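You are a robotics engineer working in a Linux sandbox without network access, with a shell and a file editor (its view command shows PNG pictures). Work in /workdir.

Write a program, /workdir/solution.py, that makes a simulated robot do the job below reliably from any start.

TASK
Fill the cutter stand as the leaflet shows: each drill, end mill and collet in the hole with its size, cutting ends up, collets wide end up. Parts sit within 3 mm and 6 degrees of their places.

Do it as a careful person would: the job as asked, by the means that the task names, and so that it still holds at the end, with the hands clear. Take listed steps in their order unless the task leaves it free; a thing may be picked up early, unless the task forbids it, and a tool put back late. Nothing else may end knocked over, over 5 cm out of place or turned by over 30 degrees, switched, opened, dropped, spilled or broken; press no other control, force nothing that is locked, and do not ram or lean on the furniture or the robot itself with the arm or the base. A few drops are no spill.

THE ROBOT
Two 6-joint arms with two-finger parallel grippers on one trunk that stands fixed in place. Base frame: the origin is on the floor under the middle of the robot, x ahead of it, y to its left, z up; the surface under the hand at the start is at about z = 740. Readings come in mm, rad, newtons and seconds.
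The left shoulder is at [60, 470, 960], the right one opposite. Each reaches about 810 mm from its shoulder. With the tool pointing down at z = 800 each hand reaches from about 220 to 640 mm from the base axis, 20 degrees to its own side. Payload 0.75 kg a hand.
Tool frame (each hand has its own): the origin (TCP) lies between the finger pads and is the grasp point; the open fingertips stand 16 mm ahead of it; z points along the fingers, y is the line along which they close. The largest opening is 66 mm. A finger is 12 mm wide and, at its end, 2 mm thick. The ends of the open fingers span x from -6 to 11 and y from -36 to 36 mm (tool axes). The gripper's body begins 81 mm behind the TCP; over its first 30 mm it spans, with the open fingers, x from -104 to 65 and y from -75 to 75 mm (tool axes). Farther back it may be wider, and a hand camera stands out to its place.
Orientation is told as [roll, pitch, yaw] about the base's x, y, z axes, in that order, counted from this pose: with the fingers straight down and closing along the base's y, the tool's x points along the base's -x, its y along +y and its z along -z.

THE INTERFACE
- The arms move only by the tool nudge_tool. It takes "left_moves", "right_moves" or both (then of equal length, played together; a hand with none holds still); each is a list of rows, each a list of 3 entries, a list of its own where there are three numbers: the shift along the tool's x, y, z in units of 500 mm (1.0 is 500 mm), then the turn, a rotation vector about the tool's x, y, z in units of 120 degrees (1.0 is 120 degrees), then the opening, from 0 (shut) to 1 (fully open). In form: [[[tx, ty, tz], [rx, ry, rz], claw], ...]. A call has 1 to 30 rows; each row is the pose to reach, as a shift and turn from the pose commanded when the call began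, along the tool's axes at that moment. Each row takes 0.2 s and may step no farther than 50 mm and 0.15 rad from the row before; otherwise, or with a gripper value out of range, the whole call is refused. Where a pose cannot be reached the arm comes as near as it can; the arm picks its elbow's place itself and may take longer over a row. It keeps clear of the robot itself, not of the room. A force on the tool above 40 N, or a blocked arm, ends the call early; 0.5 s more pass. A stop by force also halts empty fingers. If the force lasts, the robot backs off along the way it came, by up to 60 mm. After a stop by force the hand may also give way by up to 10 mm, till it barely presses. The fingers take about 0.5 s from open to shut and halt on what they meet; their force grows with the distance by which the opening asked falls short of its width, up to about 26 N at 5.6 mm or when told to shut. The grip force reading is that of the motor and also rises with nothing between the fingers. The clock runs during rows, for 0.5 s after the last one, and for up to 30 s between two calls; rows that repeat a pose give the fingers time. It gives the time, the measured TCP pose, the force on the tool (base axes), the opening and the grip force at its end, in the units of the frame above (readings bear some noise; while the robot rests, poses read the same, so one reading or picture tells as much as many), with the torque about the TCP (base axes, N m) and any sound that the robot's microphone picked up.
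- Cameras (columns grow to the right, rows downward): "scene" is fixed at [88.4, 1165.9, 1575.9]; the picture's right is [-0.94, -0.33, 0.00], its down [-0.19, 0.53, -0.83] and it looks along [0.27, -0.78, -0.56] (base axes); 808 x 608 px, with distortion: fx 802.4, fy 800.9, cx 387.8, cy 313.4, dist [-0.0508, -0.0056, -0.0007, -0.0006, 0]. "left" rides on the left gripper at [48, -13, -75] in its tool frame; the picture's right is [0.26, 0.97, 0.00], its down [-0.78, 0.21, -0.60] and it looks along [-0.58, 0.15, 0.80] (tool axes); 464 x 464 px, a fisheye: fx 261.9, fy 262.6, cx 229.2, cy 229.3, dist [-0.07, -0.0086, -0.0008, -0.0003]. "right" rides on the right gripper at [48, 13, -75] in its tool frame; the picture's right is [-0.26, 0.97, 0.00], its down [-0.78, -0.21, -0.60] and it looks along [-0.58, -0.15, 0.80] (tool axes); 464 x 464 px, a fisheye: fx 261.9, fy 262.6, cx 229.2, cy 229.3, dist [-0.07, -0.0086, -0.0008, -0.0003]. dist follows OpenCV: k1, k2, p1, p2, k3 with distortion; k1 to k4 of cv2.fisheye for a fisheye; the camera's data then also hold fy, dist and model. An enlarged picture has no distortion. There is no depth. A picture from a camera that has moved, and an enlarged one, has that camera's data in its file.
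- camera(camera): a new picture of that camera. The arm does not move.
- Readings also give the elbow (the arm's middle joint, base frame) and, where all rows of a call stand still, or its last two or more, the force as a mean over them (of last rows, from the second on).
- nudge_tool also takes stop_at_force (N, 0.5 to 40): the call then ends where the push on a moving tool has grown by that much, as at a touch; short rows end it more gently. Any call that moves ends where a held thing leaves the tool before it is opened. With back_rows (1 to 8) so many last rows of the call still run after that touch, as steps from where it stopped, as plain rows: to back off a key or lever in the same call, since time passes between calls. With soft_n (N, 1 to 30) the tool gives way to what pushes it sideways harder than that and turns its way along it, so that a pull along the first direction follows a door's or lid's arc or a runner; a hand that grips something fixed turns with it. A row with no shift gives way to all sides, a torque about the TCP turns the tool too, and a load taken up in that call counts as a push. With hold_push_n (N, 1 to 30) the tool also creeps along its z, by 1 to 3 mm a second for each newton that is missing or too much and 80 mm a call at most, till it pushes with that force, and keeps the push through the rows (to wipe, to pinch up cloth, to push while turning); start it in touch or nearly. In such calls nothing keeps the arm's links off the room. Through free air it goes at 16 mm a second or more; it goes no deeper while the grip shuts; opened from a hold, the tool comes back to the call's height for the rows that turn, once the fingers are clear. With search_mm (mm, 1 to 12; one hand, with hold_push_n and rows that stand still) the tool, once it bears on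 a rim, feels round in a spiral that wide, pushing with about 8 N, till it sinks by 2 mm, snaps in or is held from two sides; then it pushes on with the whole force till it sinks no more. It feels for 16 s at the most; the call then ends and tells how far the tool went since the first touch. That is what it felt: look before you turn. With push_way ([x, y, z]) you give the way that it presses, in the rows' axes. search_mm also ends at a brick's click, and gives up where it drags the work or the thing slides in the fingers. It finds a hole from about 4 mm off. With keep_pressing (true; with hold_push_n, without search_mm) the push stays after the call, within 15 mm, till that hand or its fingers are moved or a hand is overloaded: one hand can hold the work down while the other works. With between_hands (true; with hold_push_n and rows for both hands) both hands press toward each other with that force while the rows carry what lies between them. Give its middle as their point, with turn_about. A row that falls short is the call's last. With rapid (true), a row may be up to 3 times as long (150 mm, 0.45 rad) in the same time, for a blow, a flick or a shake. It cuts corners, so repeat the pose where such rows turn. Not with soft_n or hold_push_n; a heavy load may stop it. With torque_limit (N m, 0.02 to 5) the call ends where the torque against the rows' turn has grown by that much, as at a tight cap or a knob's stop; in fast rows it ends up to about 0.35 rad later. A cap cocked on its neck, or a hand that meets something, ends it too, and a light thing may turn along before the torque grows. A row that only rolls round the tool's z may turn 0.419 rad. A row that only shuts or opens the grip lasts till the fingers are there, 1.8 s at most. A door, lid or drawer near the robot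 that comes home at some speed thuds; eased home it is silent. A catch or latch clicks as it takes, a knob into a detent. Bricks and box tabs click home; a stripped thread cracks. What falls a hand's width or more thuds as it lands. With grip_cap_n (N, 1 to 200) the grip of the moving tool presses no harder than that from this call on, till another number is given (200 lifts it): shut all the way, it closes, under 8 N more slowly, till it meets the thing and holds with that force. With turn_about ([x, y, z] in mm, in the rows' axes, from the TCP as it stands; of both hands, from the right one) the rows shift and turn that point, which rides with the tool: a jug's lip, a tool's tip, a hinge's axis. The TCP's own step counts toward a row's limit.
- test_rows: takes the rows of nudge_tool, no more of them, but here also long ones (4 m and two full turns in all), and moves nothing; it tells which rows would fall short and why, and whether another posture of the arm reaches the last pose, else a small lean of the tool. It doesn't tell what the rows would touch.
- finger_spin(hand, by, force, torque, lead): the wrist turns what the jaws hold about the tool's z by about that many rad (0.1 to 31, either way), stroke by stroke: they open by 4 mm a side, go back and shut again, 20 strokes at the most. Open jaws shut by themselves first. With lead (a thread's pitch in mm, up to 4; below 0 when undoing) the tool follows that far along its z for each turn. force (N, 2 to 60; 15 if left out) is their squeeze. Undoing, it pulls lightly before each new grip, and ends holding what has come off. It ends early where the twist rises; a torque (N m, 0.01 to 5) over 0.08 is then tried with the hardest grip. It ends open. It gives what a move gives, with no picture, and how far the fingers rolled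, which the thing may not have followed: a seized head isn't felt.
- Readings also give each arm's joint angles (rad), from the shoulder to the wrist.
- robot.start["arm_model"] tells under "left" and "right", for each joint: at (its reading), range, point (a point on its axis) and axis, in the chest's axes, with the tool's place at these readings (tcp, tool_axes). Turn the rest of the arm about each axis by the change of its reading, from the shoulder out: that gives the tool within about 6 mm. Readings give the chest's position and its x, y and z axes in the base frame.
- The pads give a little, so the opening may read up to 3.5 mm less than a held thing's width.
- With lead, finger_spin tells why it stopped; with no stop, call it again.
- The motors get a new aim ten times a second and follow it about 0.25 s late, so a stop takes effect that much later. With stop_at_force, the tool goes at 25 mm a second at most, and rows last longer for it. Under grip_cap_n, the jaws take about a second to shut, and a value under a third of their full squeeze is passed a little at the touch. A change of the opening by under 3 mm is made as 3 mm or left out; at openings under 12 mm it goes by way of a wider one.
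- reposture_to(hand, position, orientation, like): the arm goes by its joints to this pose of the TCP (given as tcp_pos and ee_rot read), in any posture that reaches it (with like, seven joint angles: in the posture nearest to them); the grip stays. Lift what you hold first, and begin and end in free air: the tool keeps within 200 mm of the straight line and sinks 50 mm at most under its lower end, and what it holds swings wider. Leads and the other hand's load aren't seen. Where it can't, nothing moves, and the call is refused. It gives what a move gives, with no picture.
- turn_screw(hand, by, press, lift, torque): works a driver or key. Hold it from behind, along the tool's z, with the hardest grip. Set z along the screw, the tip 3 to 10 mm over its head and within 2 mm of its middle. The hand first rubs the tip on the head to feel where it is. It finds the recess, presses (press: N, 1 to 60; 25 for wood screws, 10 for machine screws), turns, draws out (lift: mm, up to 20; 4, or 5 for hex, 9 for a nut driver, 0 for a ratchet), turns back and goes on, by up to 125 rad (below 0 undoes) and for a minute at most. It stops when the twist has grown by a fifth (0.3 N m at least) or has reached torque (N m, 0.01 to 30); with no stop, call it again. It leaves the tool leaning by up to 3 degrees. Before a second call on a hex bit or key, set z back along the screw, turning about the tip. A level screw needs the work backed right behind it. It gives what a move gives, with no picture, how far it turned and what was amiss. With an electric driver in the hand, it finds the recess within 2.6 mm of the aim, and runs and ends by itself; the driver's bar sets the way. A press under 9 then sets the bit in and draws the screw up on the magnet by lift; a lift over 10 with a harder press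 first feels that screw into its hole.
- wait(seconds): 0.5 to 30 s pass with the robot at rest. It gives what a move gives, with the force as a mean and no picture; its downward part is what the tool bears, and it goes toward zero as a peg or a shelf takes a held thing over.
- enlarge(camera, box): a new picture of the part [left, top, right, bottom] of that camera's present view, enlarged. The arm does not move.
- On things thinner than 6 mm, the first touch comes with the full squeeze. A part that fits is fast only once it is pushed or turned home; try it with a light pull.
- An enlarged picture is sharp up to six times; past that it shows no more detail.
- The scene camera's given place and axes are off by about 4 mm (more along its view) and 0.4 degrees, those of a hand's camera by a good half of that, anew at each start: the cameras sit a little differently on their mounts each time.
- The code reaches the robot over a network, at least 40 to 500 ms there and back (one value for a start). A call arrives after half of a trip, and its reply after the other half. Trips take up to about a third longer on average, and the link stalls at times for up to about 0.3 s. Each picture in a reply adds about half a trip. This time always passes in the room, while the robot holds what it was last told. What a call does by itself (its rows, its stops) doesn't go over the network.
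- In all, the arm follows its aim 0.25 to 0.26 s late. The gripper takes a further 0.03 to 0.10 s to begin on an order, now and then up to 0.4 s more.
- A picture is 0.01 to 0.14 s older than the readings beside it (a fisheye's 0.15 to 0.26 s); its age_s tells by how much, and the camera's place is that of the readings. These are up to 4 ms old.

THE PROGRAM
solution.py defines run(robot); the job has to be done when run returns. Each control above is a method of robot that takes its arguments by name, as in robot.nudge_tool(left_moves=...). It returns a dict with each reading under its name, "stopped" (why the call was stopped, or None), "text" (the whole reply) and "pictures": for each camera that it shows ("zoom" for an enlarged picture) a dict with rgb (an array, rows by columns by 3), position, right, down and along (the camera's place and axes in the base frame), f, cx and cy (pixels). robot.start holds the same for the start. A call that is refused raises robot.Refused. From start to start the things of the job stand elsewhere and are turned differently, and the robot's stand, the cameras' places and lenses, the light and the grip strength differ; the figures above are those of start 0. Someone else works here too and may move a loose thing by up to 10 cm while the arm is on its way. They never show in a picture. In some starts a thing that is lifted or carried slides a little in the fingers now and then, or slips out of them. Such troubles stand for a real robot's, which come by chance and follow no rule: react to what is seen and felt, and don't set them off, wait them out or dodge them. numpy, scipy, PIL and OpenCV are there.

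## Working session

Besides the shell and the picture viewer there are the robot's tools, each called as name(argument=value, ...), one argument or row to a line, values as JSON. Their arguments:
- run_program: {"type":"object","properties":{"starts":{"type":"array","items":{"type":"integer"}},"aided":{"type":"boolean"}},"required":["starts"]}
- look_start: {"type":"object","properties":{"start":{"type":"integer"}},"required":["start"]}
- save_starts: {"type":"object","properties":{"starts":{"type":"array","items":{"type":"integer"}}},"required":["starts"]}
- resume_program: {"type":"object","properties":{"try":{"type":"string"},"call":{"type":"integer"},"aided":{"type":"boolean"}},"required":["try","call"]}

Start 0 reads:
t: 0.0
left_tcp_pos: [347.1, 233.8, 1071.3]
left_ee_rot: [0.012, 0.018, -0.002]
left_wrist_force: [-0.2, 0.1, -0.3]
left_wrist_torque: [-0.01, 0.02, 0.01]
left_finger_gap: 65.9
left_grip_force: 0.1
left_joint angles: [0.688, 0.056, 0.0, 1.466, 0.002, 1.641, 0.686]
left_elbow: [119.0, 421.1, 1256.1]
right_tcp_pos: [350.1, -33.1, 1021.8]
right_ee_rot: [-0.019, 0.014, 0.009]
right_wrist_force: [0.5, 1.4, 0.3]
right_wrist_torque: [-0.06, -0.01, 0.03]
right_finger_gap: 65.9
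right_grip_force: 0.0
right_joint angles: [0.984, 0.691, 0.0, 0.651, 0.002, 1.824, 0.976]
right_elbow: [191.1, -272.9, 1153.1]
chest position: [-0.1, 0.1, 960.0]
chest axes: [[1.0, 0.0, 0.0], [0.0, 1.0, 0.0], [0.0, 0.0, 1.0]]
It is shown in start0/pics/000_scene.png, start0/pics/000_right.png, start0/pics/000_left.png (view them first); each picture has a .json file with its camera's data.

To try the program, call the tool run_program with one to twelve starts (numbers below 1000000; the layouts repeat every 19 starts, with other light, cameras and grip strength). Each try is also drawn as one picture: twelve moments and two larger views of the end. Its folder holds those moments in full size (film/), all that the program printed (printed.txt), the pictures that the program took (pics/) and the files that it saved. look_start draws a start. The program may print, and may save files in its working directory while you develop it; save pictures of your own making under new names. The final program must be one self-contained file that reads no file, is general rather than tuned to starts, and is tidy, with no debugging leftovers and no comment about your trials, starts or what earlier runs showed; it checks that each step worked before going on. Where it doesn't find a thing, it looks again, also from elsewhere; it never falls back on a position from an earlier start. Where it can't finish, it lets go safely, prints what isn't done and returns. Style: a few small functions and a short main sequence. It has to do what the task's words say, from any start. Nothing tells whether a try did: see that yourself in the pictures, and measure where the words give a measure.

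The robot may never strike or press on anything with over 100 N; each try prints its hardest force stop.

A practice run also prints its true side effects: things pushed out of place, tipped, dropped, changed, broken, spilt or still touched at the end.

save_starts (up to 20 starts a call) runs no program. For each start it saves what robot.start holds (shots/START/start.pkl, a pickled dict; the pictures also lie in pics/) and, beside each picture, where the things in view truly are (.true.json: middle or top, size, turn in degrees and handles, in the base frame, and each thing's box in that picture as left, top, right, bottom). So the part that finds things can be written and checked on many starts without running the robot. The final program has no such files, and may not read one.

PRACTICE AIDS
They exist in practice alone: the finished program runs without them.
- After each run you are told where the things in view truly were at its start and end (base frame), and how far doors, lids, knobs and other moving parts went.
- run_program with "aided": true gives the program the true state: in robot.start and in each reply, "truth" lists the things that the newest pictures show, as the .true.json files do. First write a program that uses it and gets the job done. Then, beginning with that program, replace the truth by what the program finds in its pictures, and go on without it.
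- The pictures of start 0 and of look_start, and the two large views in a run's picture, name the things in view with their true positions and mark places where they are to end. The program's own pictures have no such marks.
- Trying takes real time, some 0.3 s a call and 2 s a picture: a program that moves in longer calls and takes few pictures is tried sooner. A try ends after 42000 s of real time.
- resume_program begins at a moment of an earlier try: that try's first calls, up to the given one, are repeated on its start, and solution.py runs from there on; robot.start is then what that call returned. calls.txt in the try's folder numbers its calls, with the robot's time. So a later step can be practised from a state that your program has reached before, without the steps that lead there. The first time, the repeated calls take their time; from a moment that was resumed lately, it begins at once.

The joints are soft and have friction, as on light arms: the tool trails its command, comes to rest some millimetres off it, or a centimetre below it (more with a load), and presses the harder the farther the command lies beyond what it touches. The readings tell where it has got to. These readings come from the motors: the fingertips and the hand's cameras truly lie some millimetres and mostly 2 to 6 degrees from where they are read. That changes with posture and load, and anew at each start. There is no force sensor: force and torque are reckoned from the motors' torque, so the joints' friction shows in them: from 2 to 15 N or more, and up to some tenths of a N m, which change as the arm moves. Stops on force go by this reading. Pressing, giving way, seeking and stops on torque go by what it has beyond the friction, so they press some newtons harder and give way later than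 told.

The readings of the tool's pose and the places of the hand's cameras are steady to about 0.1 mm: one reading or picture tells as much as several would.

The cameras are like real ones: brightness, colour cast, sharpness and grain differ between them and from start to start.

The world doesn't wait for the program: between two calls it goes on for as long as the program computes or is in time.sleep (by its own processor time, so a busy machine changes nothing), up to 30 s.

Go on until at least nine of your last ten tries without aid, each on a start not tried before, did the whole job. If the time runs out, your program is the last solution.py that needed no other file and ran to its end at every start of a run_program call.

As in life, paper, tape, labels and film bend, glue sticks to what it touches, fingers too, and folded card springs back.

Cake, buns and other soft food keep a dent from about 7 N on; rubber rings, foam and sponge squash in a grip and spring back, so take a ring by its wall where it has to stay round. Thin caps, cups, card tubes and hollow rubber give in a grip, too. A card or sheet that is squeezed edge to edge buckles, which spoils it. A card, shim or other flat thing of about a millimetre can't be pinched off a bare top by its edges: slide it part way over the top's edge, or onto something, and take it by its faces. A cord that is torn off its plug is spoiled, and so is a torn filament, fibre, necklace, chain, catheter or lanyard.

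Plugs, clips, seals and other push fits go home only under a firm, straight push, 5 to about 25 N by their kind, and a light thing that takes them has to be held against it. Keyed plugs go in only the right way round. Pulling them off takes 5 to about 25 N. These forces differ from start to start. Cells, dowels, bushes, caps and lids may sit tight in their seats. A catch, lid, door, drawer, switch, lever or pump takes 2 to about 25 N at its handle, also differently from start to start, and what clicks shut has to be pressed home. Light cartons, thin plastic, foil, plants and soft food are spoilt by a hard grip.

```bash
cd /workdir; ls -laR . | head -50; nproc; free -g; python3 -c "import cv2, numpy, scipy; print(cv2.__version__, numpy.__version__, scipy.__version__)"; python3 --version; pip list 2>/dev/null
```

```text
.:
total 16
drwxr-xr-x  4 agent agent 4096 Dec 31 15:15 .
drwxr-xr-x 22 root  root  4096 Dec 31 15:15 ..
drwxr-xr-x  2 agent agent 4096 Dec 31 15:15 pics
drwxr-xr-x  3 agent agent 4096 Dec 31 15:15 start0

./pics:
total 8
drwxr-xr-x 2 agent agent 4096 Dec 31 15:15 .
drwxr-xr-x 4 agent agent 4096 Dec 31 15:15 ..

./start0:
total 12
drwxr-xr-x 3 agent agent 4096 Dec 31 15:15 .
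drwxr-xr-x 4 agent agent 4096 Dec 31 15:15 ..
drwxr-xr-x 2 agent agent 4096 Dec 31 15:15 pics

./start0/pics:
total 1440
drwxr-xr-x 2 agent agent   4096 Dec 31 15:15 .
drwxr-xr-x 3 agent agent   4096 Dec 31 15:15 ..
-rw-r--r-- 1 agent agent    272 Jan  1  1970 000_left.json
-rw-r--r-- 1 agent agent 345079 Jan  1  1970 000_left.png
-rw-r--r-- 1 agent agent    273 Jan  1  1970 000_right.json
-rw-r--r-- 1 agent agent 325434 Jan  1  1970 000_right.png
-rw-r--r-- 1 agent agent    277 Jan  1  1970 000_scene.json
-rw-r--r-- 1 agent agent 776975 Jan  1  1970 000_scene.png
2
               total        used        free      shared  buff/cache   available
Mem:               3           0           3           0           0           3
Swap:              0           0           0
4.12.0 2.3.5 1.16.1
Python 3.13.15
```

View /workdir/start0/pics/000_scene.png

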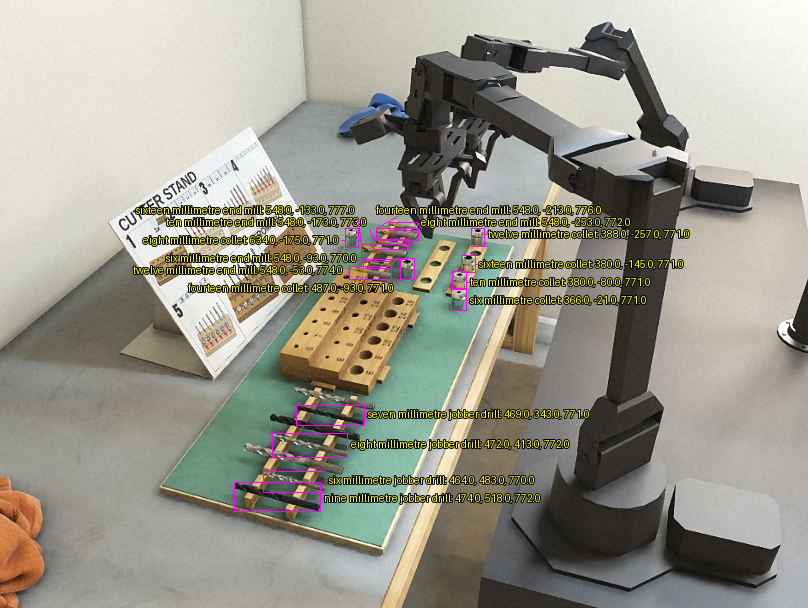

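View /workdir/start0/pics/000_right.png

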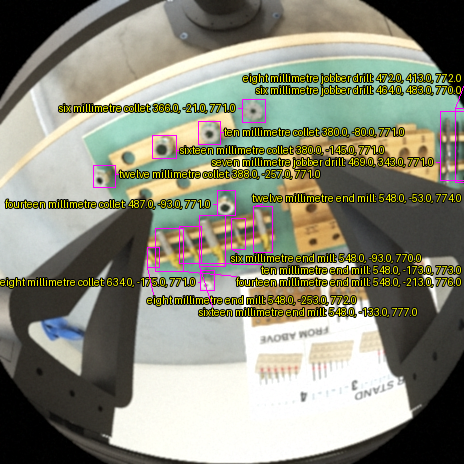

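View /workdir/start0/pics/000_left.png

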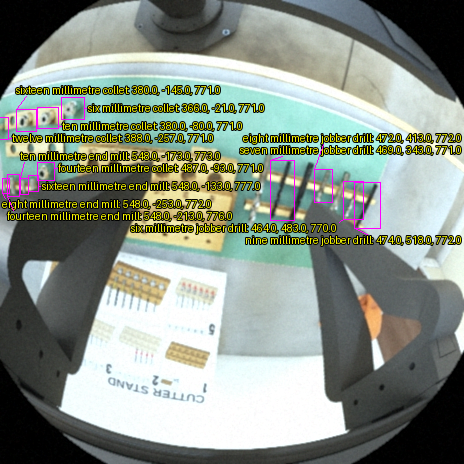

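save_starts(
  starts=[0,1,2,3,4,5,6,7,8,9,10,11,12,13,14,15,16,17,18],
)

```text
shots/0: start.pkl, pics/000_scene.true.json, pics/000_right.true.json, pics/000_left.true.json
shots/1: start.pkl, pics/000_scene.true.json, pics/000_right.true.json, pics/000_left.true.json
shots/2: start.pkl, pics/000_scene.true.json, pics/000_right.true.json, pics/000_left.true.json
shots/3: start.pkl, pics/000_scene.true.json, pics/000_right.true.json, pics/000_left.true.json
shots/4: start.pkl, pics/000_scene.true.json, pics/000_right.true.json, pics/000_left.true.json
shots/5: start.pkl, pics/000_scene.true.json, pics/000_right.true.json, pics/000_left.true.json
shots/6: start.pkl, pics/000_scene.true.json, pics/000_right.true.json, pics/000_left.true.json
shots/7: start.pkl, pics/000_scene.true.json, pics/000_right.true.json, pics/000_left.true.json
shots/8: start.pkl, pics/000_scene.true.json, pics/000_right.true.json, pics/000_left.true.json
shots/9: start.pkl, pics/000_scene.true.json, pics/000_right.true.json, pics/000_left.true.json
shots/10: start.pkl, pics/000_scene.true.json, pics/000_right.true.json, pics/000_left.true.json
shots/11: start.pkl, pics/000_scene.true.json, pics/000_right.true.json, pics/000_left.true.json
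shots/12: start.pkl, pics/000_scene.true.json, pics/000_right.true.json, pics/000_left.true.json
shots/13: start.pkl, pics/000_scene.true.json, pics/000_right.true.json, pics/000_left.true.json
shots/14: start.pkl, pics/000_scene.true.json, pics/000_right.true.json, pics/000_left.true.json
shots/15: start.pkl, pics/000_scene.true.json, pics/000_right.true.json, pics/000_left.true.json
shots/16: start.pkl, pics/000_scene.true.json, pics/000_right.true.json, pics/000_left.true.json
shots/17: start.pkl, pics/000_scene.true.json, pics/000_right.true.json, pics/000_left.true.json
shots/18: start.pkl, pics/000_scene.true.json, pics/000_right.true.json, pics/000_left.true.json
```

```bash
cd /workdir; cat start0/pics/*.json
```

```text
{"position": [300.9, 219.7, 1147.0], "right": [-0.2543, 0.967, 0.0157], "down": [0.7859, 0.1972, 0.5861], "along": [0.5636, 0.1613, -0.8101], "f": 261.9, "cx": 229.2, "cy": 229.3, "fy": 262.6, "dist": [-0.07, -0.0086, -0.0008, -0.0003], "model": "fisheye", "age_s": 0.181}{"position": [303.7, -19.7, 1097.2], "right": [0.2475, 0.9686, -0.0231], "down": [0.7856, -0.1866, 0.59], "along": [0.5671, -0.1642, -0.8071], "f": 261.9, "cx": 229.2, "cy": 229.3, "fy": 262.6, "dist": [-0.07, -0.0086, -0.0008, -0.0003], "model": "fisheye", "age_s": 0.229}{"position": [88.4, 1165.9, 1575.9], "right": [-0.943, -0.3328, 0.0], "down": [-0.1876, 0.5316, -0.8259], "along": [0.2749, -0.7789, -0.5638], "f": 802.4, "cx": 387.8, "cy": 313.4, "fy": 800.9, "dist": [-0.0508, -0.0056, -0.0007, -0.0006, 0], "model": "radial", "age_s": 0.023}
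```

```bash
cd /workdir; ls shots/0 shots/0/pics; cat shots/0/pics/000_scene.true.json; echo; python3 -c "
import pickle
s=pickle.load(open('shots/0/start.pkl','rb'))
for k,v in s.items():
    if k=='pictures':
        for c,p in v.items():
            print(c,{kk:(vv if kk!='rgb' else vv.shape) for kk,vv in p.items()})
    else: print(k,v)
"
```

```text
shots/0:
pics
start.pkl

shots/0/pics:
000_left.json
000_left.png
000_left.true.json
000_right.json
000_right.png
000_right.true.json
000_scene.json
000_scene.png
000_scene.true.json
{"time_s": 0.0, "things": [{"name": "six millimetre collet", "centre": [366.0, -21.0, 771.0], "size": [26.0, 26.0, 34.0], "yaw": -143.0, "tilt": 0, "foot_top_z": [754.0, 788.0], "box": [451, 288, 466, 310]}, {"name": "eight millimetre collet", "centre": [634.0, -175.0, 771.0], "size": [26.0, 26.0, 34.0], "yaw": -105.0, "tilt": 0, "foot_top_z": [754.0, 788.0], "box": [345, 228, 358, 247]}, {"name": "ten millimetre collet", "centre": [380.0, -80.0, 771.0], "size": [26.0, 26.0, 34.0], "yaw": -90.0, "tilt": 0, "foot_top_z": [754.0, 788.0], "box": [452, 271, 466, 289]}, {"name": "twelve millimetre collet", "centre": [388.0, -257.0, 771.0], "size": [26.0, 26.0, 34.0], "yaw": -177.0, "tilt": 0, "foot_top_z": [754.0, 788.0], "box": [471, 228, 484, 246]}, {"name": "fourteen millimetre collet", "centre": [487.0, -93.0, 771.0], "size": [26.0, 26.0, 34.0], "yaw": 131.0, "tilt": 0, "foot_top_z": [754.0, 788.0], "box": [400, 258, 414, 279]}, {"name": "sixteen millimetre collet", "centre": [380.0, -145.0, 771.0], "size": [26.0, 26.0, 34.0], "yaw": -90.0, "tilt": 0, "foot_top_z": [754.0, 788.0], "box": [461, 255, 475, 272]}, {"name": "six millimetre end mill", "centre": [548.0, -93.0, 770.0], "size": [6.0, 6.0, 57.0], "yaw": -90.0, "tilt": 90, "foot_top_z":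 [767.0, 773.0], "box": [363, 261, 391, 268]}, {"name": "eight millimetre end mill", "centre": [548.0, -253.0, 772.0], "size": [8.0, 8.0, 63.0], "yaw": -90.0, "tilt": 90, "foot_top_z": [768.0, 776.0], "box": [389, 222, 417, 230]}, {"name": "ten millimetre end mill", "centre": [548.0, -173.0, 773.0], "size": [10.0, 10.0, 72.0], "yaw": -90.0, "tilt": 90, "foot_top_z": [768.0, 778.0], "box": [373, 239, 408, 249]}, {"name": "twelve millimetre end mill", "centre": [548.0, -53.0, 774.0], "size": [12.0, 12.0, 83.0], "yaw": -90.0, "tilt": 90, "foot_top_z": [768.0, 780.0], "box": [349, 266, 391, 279]}, {"name": "fourteen millimetre end mill", "centre": [548.0, -213.0, 776.0], "size": [14.0, 14.0, 87.0], "yaw": -90.0, "tilt": 90, "foot_top_z": [769.0, 783.0], "box": [376, 228, 418, 240]}, {"name": "sixteen millimetre end mill", "centre": [548.0, -133.0, 777.0], "size": [16.0, 16.0, 92.0], "yaw": -90.0, "tilt": 90, "foot_top_z": [769.0, 785.0], "box": [361, 244, 407, 259]}, {"name": "six millimetre jobber drill", "centre": [464.0, 483.0, 770.0], "size": [6.0, 6.0, 93.0], "yaw": -90.0, "tilt": 90, "foot_top_z": [767.0, 773.0], "box": [263, 471, 325, 492]}, {"name": "seven millimetre jobber drill", "centre": [469.0, 343.0, 771.0], "size": [7.0, 7.0, 109.0], "yaw": -90.0, "tilt": 90, "foot_top_z": [767.0, 774.0], "box": [296, 405, 364, 425]}, {"name": "eight millimetre jobber drill", "centre": [472.0, 413.0, 772.0], "size": [8.0, 8.0, 117.0], "yaw": -90.0, "tilt": 90, "foot_top_z": [768.0, 776.0], "box": [272, 433, 347, 457]}, {"name": "nine millimetre jobber drill", "centre": [474.0, 518.0, 772.0], "size": [9.0, 9.0, 125.0], "yaw": -90.0, "tilt": 90, "foot_top_z": [768.0, 777.0], "box": [234, 482, 320, 511]}]}
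stopped None
text t: 0.0
left_tcp_pos: [347.1, 233.8, 1071.3]
left_ee_rot: [0.012, 0.018, -0.002]
left_wrist_force: [-0.2, 0.1, -0.3]
left_wrist_torque: [-0.01, 0.02, 0.01]
left_finger_gap: 65.9
left_grip_force: 0.1
left_joint angles: [0.688, 0.056, 0.0, 1.466, 0.002, 1.641, 0.686]
left_elbow: [119.0, 421.1, 1256.1]
right_tcp_pos: [350.1, -33.1, 1021.8]
right_ee_rot: [-0.019, 0.014, 0.009]
right_wrist_force: [0.5, 1.4, 0.3]
right_wrist_torque: [-0.06, -0.01, 0.03]
right_finger_gap: 65.9
right_grip_force: 0.0
right_joint angles: [0.984, 0.691, 0.0, 0.651, 0.002, 1.824, 0.976]
right_elbow: [191.1, -272.9, 1153.1]
chest position: [-0.1, 0.1, 960.0]
chest axes: [[1.0, 0.0, 0.0], [0.0, 1.0, 0.0], [0.0, 0.0, 1.0]]
t 0.0
left_tcp_pos [347.1, 233.8, 1071.3]
left_ee_rot [0.012, 0.018, -0.002]
left_wrist_force [-0.2, 0.1, -0.3]
left_wrist_torque [-0.01, 0.02, 0.01]
left_finger_gap 65.9
left_grip_force 0.1
left_joint angles [0.688, 0.056, 0.0, 1.466, 0.002, 1.641, 0.686]
left_elbow [119.0, 421.1, 1256.1]
right_tcp_pos [350.1, -33.1, 1021.8]
right_ee_rot [-0.019, 0.014, 0.009]
right_wrist_force [0.5, 1.4, 0.3]
right_wrist_torque [-0.06, -0.01, 0.03]
right_finger_gap 65.9
right_grip_force 0.0
right_joint angles [0.984, 0.691, 0.0, 0.651, 0.002, 1.824, 0.976]
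right_elbow [191.1, -272.9, 1153.1]
chest position [-0.1, 0.1, 960.0]
chest axes [[1.0, 0.0, 0.0], [0.0, 1.0, 0.0], [0.0, 0.0, 1.0]]
scene {'position': array([  88.4, 1165.9, 1575.9]), 'right': array([-0.943 , -0.3328,  0.    ]), 'down': array([-0.1876,  0.5316, -0.8259]), 'along': array([ 0.2749, -0.7789, -0.5638]), 'f': 802.4, 'cx': 387.8, 'cy': 313.4, 'fy': 800.9, 'dist': array([-0.0508, -0.0056, -0.0007, -0.0006,  0.    ]), 'model': 'radial', 'age_s': 0.023, 'rgb': (608, 808, 3)}
right {'position': array([ 303.7,  -19.7, 1097.2]), 'right': array([ 0.2475,  0.9686, -0.0231]), 'down': array([ 0.7856, -0.1866,  0.59  ]), 'along': array([ 0.5671, -0.1642, -0.8071]), 'f': 261.9, 'cx': 229.2, 'cy': 229.3, 'fy': 262.6, 'dist': array([-0.07  , -0.0086, -0.0008, -0.0003]), 'model': 'fisheye', 'age_s': 0.229, 'rgb': (464, 464, 3)}
left {'position': array([ 300.9,  219.7, 1147. ]), 'right': array([-0.2543,  0.967 ,  0.0157]), 'down': array([0.7859, 0.1972, 0.5861]), 'along': array([ 0.5636,  0.1613, -0.8101]), 'f': 261.9, 'cx': 229.2, 'cy': 229.3, 'fy': 262.6, 'dist': array([-0.07  , -0.0086, -0.0008, -0.0003]), 'model': 'fisheye', 'age_s': 0.181, 'rgb': (464, 464, 3)}
arm_model {'left': {'at': [0.68801, 0.05655, 0.0, 1.46555, 0.0014, 1.64113, 0.68591], 'range': [[-3.05433, 3.05433], [-1.81514, 1.22173], [0.0, 0.0], [0.03491, 3.10669], [-3.05433, 3.05433], [-1.8326, 2.19911], [-3.05433, 3.05433]], 'point': [[60.0, 470.0, -48.0], [60.0, 470.0, 0.0], [60.0, 470.0, 0.0], [119.0, 421.5, 296.2], [273.4, 294.6, 305.9], [350.5, 231.2, 310.8], [348.7, 232.5, 206.1]], 'axis': [[0.0, 0.0, -1.0], [0.635, 0.7725, 0.0], [0.0, 0.0, 0.0], [0.635, 0.7725, 0.0], [-0.7716, 0.6342, -0.0487], [0.635, 0.7725, -0.0014], [0.0175, -0.0125, 0.9998]], 'slides': [False, False, False, False, False, False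, False], 'tcp': [347.1, 233.7, 111.1], 'tool_axes': [[-0.9999, 0.0013, 0.0167], [0.0015, 0.9999, 0.0125], [-0.0167, 0.0125, -0.9998]]}, 'right': {'at': [0.98437, 0.69045, 0.0, 0.65171, 0.0014, 1.82387, 0.97546], 'range': [[-3.05433, 3.05433], [-1.81514, 1.22173], [0.0, 0.0], [0.03491, 3.10669], [-3.05433, 3.05433], [-1.8326, 2.19911], [-3.05433, 3.05433]], 'point': [[60.0, -470.0, -48.1], [60.0, -470.0, 0.0], [60.0, -470.0, 0.0], [191.1, -272.6, 193.3], [298.9, -110.3, 238.7], [352.8, -29.2, 261.3], [351.3, -31.3, 156.6]], 'axis': [[0.0, 0.0, 1.0], [-0.833, 0.5533, 0.0], [0.0, 0.0, 0.0], [-0.833, 0.5533, 0.0], [0.5389, 0.8113, 0.2266], [-0.8331, 0.5531, 0.0013], [-0.0147, -0.0197, -0.9997]], 'slides': [False, False, False, False, False, False, False], 'tcp': [350.0, -33.1, 61.6], 'tool_axes': [[-0.9999, -0.0084, 0.014], [-0.0086, 0.9998, -0.0196], [-0.0139, -0.0197, -0.9997]]}}
```

View /workdir/shots/0/pics/000_scene.png

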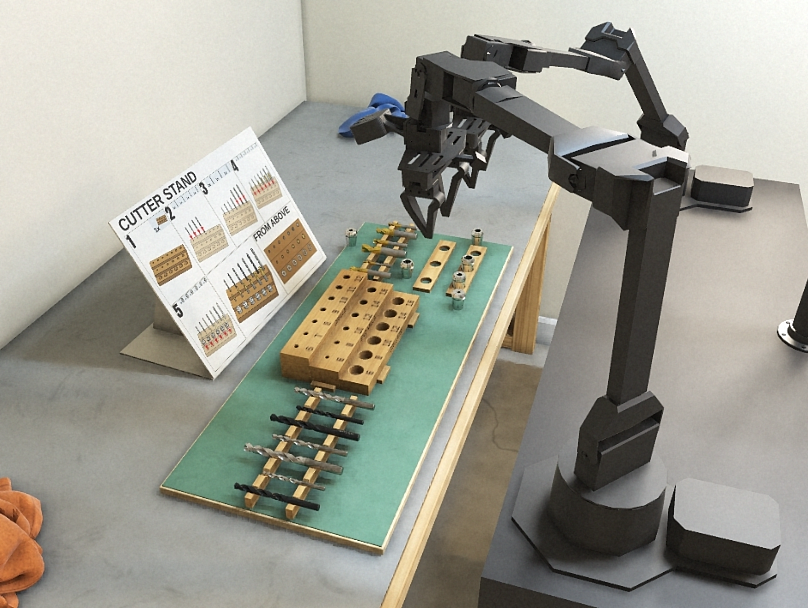

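```bash
cd /workdir; mkdir -p v; python3 -c "
import cv2, numpy as np
for g,ids in enumerate([range(0,6),range(6,12),range(12,19)]):
    ims=[cv2.imread(f'shots/{i}/pics/000_scene.png') for i in ids]
    print([im.shape for im in ims])
    ims=[cv2.putText(cv2.resize(im,(646,486)),str(i),(10,30),0,1,(0,0,255),2) for im,i in zip(ims,ids)]
    while len(ims)%3: ims.append(np.zeros_like(ims[0]))
    cv2.imwrite(f'v/m{g}.png',np.vstack([np.hstack(ims[k:k+3]) for k in range(0,len(ims),3)]))
import json
for i in range(19):
    th={}
    for c in ['scene','left','right']:
        for t in json.load(open(f'shots/{i}/pics/000_{c}.true.json'))['things']:
            th[t['name']]=t
    print(i,len(th))
    if i<3:
        for t in th.values(): print('  ',t['name'],t['centre'],t['size'],t['yaw'],t['tilt'])
"
```

```text
[(608, 808, 3), (608, 808, 3), (608, 808, 3), (608, 808, 3), (608, 808, 3), (608, 808, 3)]
[(608, 808, 3), (608, 808, 3), (608, 808, 3), (608, 808, 3), (608, 808, 3), (608, 808, 3)]
[(608, 808, 3), (608, 808, 3), (608, 808, 3), (608, 808, 3), (608, 808, 3), (608, 808, 3), (608, 808, 3)]
0 16
   six millimetre collet [366.0, -21.0, 771.0] [26.0, 26.0, 34.0] -143.0 0
   eight millimetre collet [634.0, -175.0, 771.0] [26.0, 26.0, 34.0] -105.0 0
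   ten millimetre collet [380.0, -80.0, 771.0] [26.0, 26.0, 34.0] -90.0 0
   twelve millimetre collet [388.0, -257.0, 771.0] [26.0, 26.0, 34.0] -177.0 0
   fourteen millimetre collet [487.0, -93.0, 771.0] [26.0, 26.0, 34.0] 131.0 0
   sixteen millimetre collet [380.0, -145.0, 771.0] [26.0, 26.0, 34.0] -90.0 0
   six millimetre end mill [548.0, -93.0, 770.0] [6.0, 6.0, 57.0] -90.0 90
   eight millimetre end mill [548.0, -253.0, 772.0] [8.0, 8.0, 63.0] -90.0 90
   ten millimetre end mill [548.0, -173.0, 773.0] [10.0, 10.0, 72.0] -90.0 90
   twelve millimetre end mill [548.0, -53.0, 774.0] [12.0, 12.0, 83.0] -90.0 90
   fourteen millimetre end mill [548.0, -213.0, 776.0] [14.0, 14.0, 87.0] -90.0 90
   sixteen millimetre end mill [548.0, -133.0, 777.0] [16.0, 16.0, 92.0] -90.0 90
   six millimetre jobber drill [464.0, 483.0, 770.0] [6.0, 6.0, 93.0] -90.0 90
   seven millimetre jobber drill [469.0, 343.0, 771.0] [7.0, 7.0, 109.0] -90.0 90
   eight millimetre jobber drill [472.0, 413.0, 772.0] [8.0, 8.0, 117.0] -90.0 90
   nine millimetre jobber drill [474.0, 518.0, 772.0] [9.0, 9.0, 125.0] -90.0 90
1 16
   six millimetre collet [301.0, -327.0, 771.0] [26.0, 26.0, 34.0] 175.0 0
   eight millimetre collet [395.0, -245.0, 771.0] [26.0, 26.0, 34.0] -90.0 0
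   ten millimetre collet [577.0, -218.0, 771.0] [26.0, 26.0, 34.0] -22.0 0
   twelve millimetre collet [576.0, -279.0, 771.0] [26.0, 26.0, 34.0] -174.0 0
   fourteen millimetre collet [349.0, -23.0, 771.0] [26.0, 26.0, 34.0] 0.0 0
   sixteen millimetre collet [330.0, -245.0, 771.0] [26.0, 26.0, 34.0] -90.0 0
   six millimetre end mill [498.0, -193.0, 770.0] [6.0, 6.0, 57.0] -90.0 90
   eight millimetre end mill [498.0, -353.0, 772.0] [8.0, 8.0, 63.0] -90.0 90
   ten millimetre end mill [498.0, -273.0, 773.0] [10.0, 10.0, 72.0] -90.0 90
   twelve millimetre end mill [498.0, -153.0, 774.0] [12.0, 12.0, 83.0] -90.0 90
   fourteen millimetre end mill [498.0, -313.0, 776.0] [14.0, 14.0, 87.0] -90.0 90
   sixteen millimetre end mill [498.0, -233.0, 777.0] [16.0, 16.0, 92.0] -90.0 90
   six millimetre jobber drill [414.0, 383.0, 770.0] [6.0, 6.0, 93.0] -90.0 90
   seven millimetre jobber drill [419.0, 243.0, 771.0] [7.0, 7.0, 109.0] -90.0 90
   eight millimetre jobber drill [422.0, 313.0, 772.0] [8.0, 8.0, 117.0] -90.0 90
   nine millimetre jobber drill [424.0, 418.0, 772.0] [9.0, 9.0, 125.0] -90.0 90
2 16
   six millimetre collet [313.0, -195.0, 771.0] [26.0, 26.0, 34.0] 144.0 0
   eight millimetre collet [345.0, -95.0, 771.0] [26.0, 26.0, 34.0] -90.0 0
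   ten millimetre collet [287.0, 138.0, 771.0] [26.0, 26.0, 34.0] -128.0 0
   twelve millimetre collet [542.0, -202.0, 771.0] [26.0, 26.0, 34.0] 84.0 0
   fourteen millimetre collet [345.0, -30.0, 771.0] [26.0, 26.0, 34.0] -90.0 0
   sixteen millimetre collet [280.0, -95.0, 771.0] [26.0, 26.0, 34.0] -90.0 0
   six millimetre end mill [448.0, -43.0, 770.0] [6.0, 6.0, 57.0] -90.0 90
   eight millimetre end mill [448.0, -203.0, 772.0] [8.0, 8.0, 63.0] -90.0 90
   ten millimetre end mill [448.0, -123.0, 773.0] [10.0, 10.0, 72.0] -90.0 90
   twelve millimetre end mill [448.0, -3.0, 774.0] [12.0, 12.0, 83.0] -90.0 90
   fourteen millimetre end mill [448.0, -163.0, 776.0] [14.0, 14.0, 87.0] -90.0 90
   sixteen millimetre end mill [448.0, -83.0, 777.0] [16.0, 16.0, 92.0] -90.0 90
   six millimetre jobber drill [364.0, 533.0, 770.0] [6.0, 6.0, 93.0] -90.0 90
   seven millimetre jobber drill [369.0, 393.0, 771.0] [7.0, 7.0, 109.0] -90.0 90
   eight millimetre jobber drill [372.0, 463.0, 772.0] [8.0, 8.0, 117.0] -90.0 90
   nine millimetre jobber drill [374.0, 568.0, 772.0] [9.0, 9.0, 125.0] -90.0 90
3 16
4 16
5 16
6 16
7 16
8 16
9 16
10 16
11 16
12 16
13 16
14 16
15 16
16 16
17 16
18 16
```

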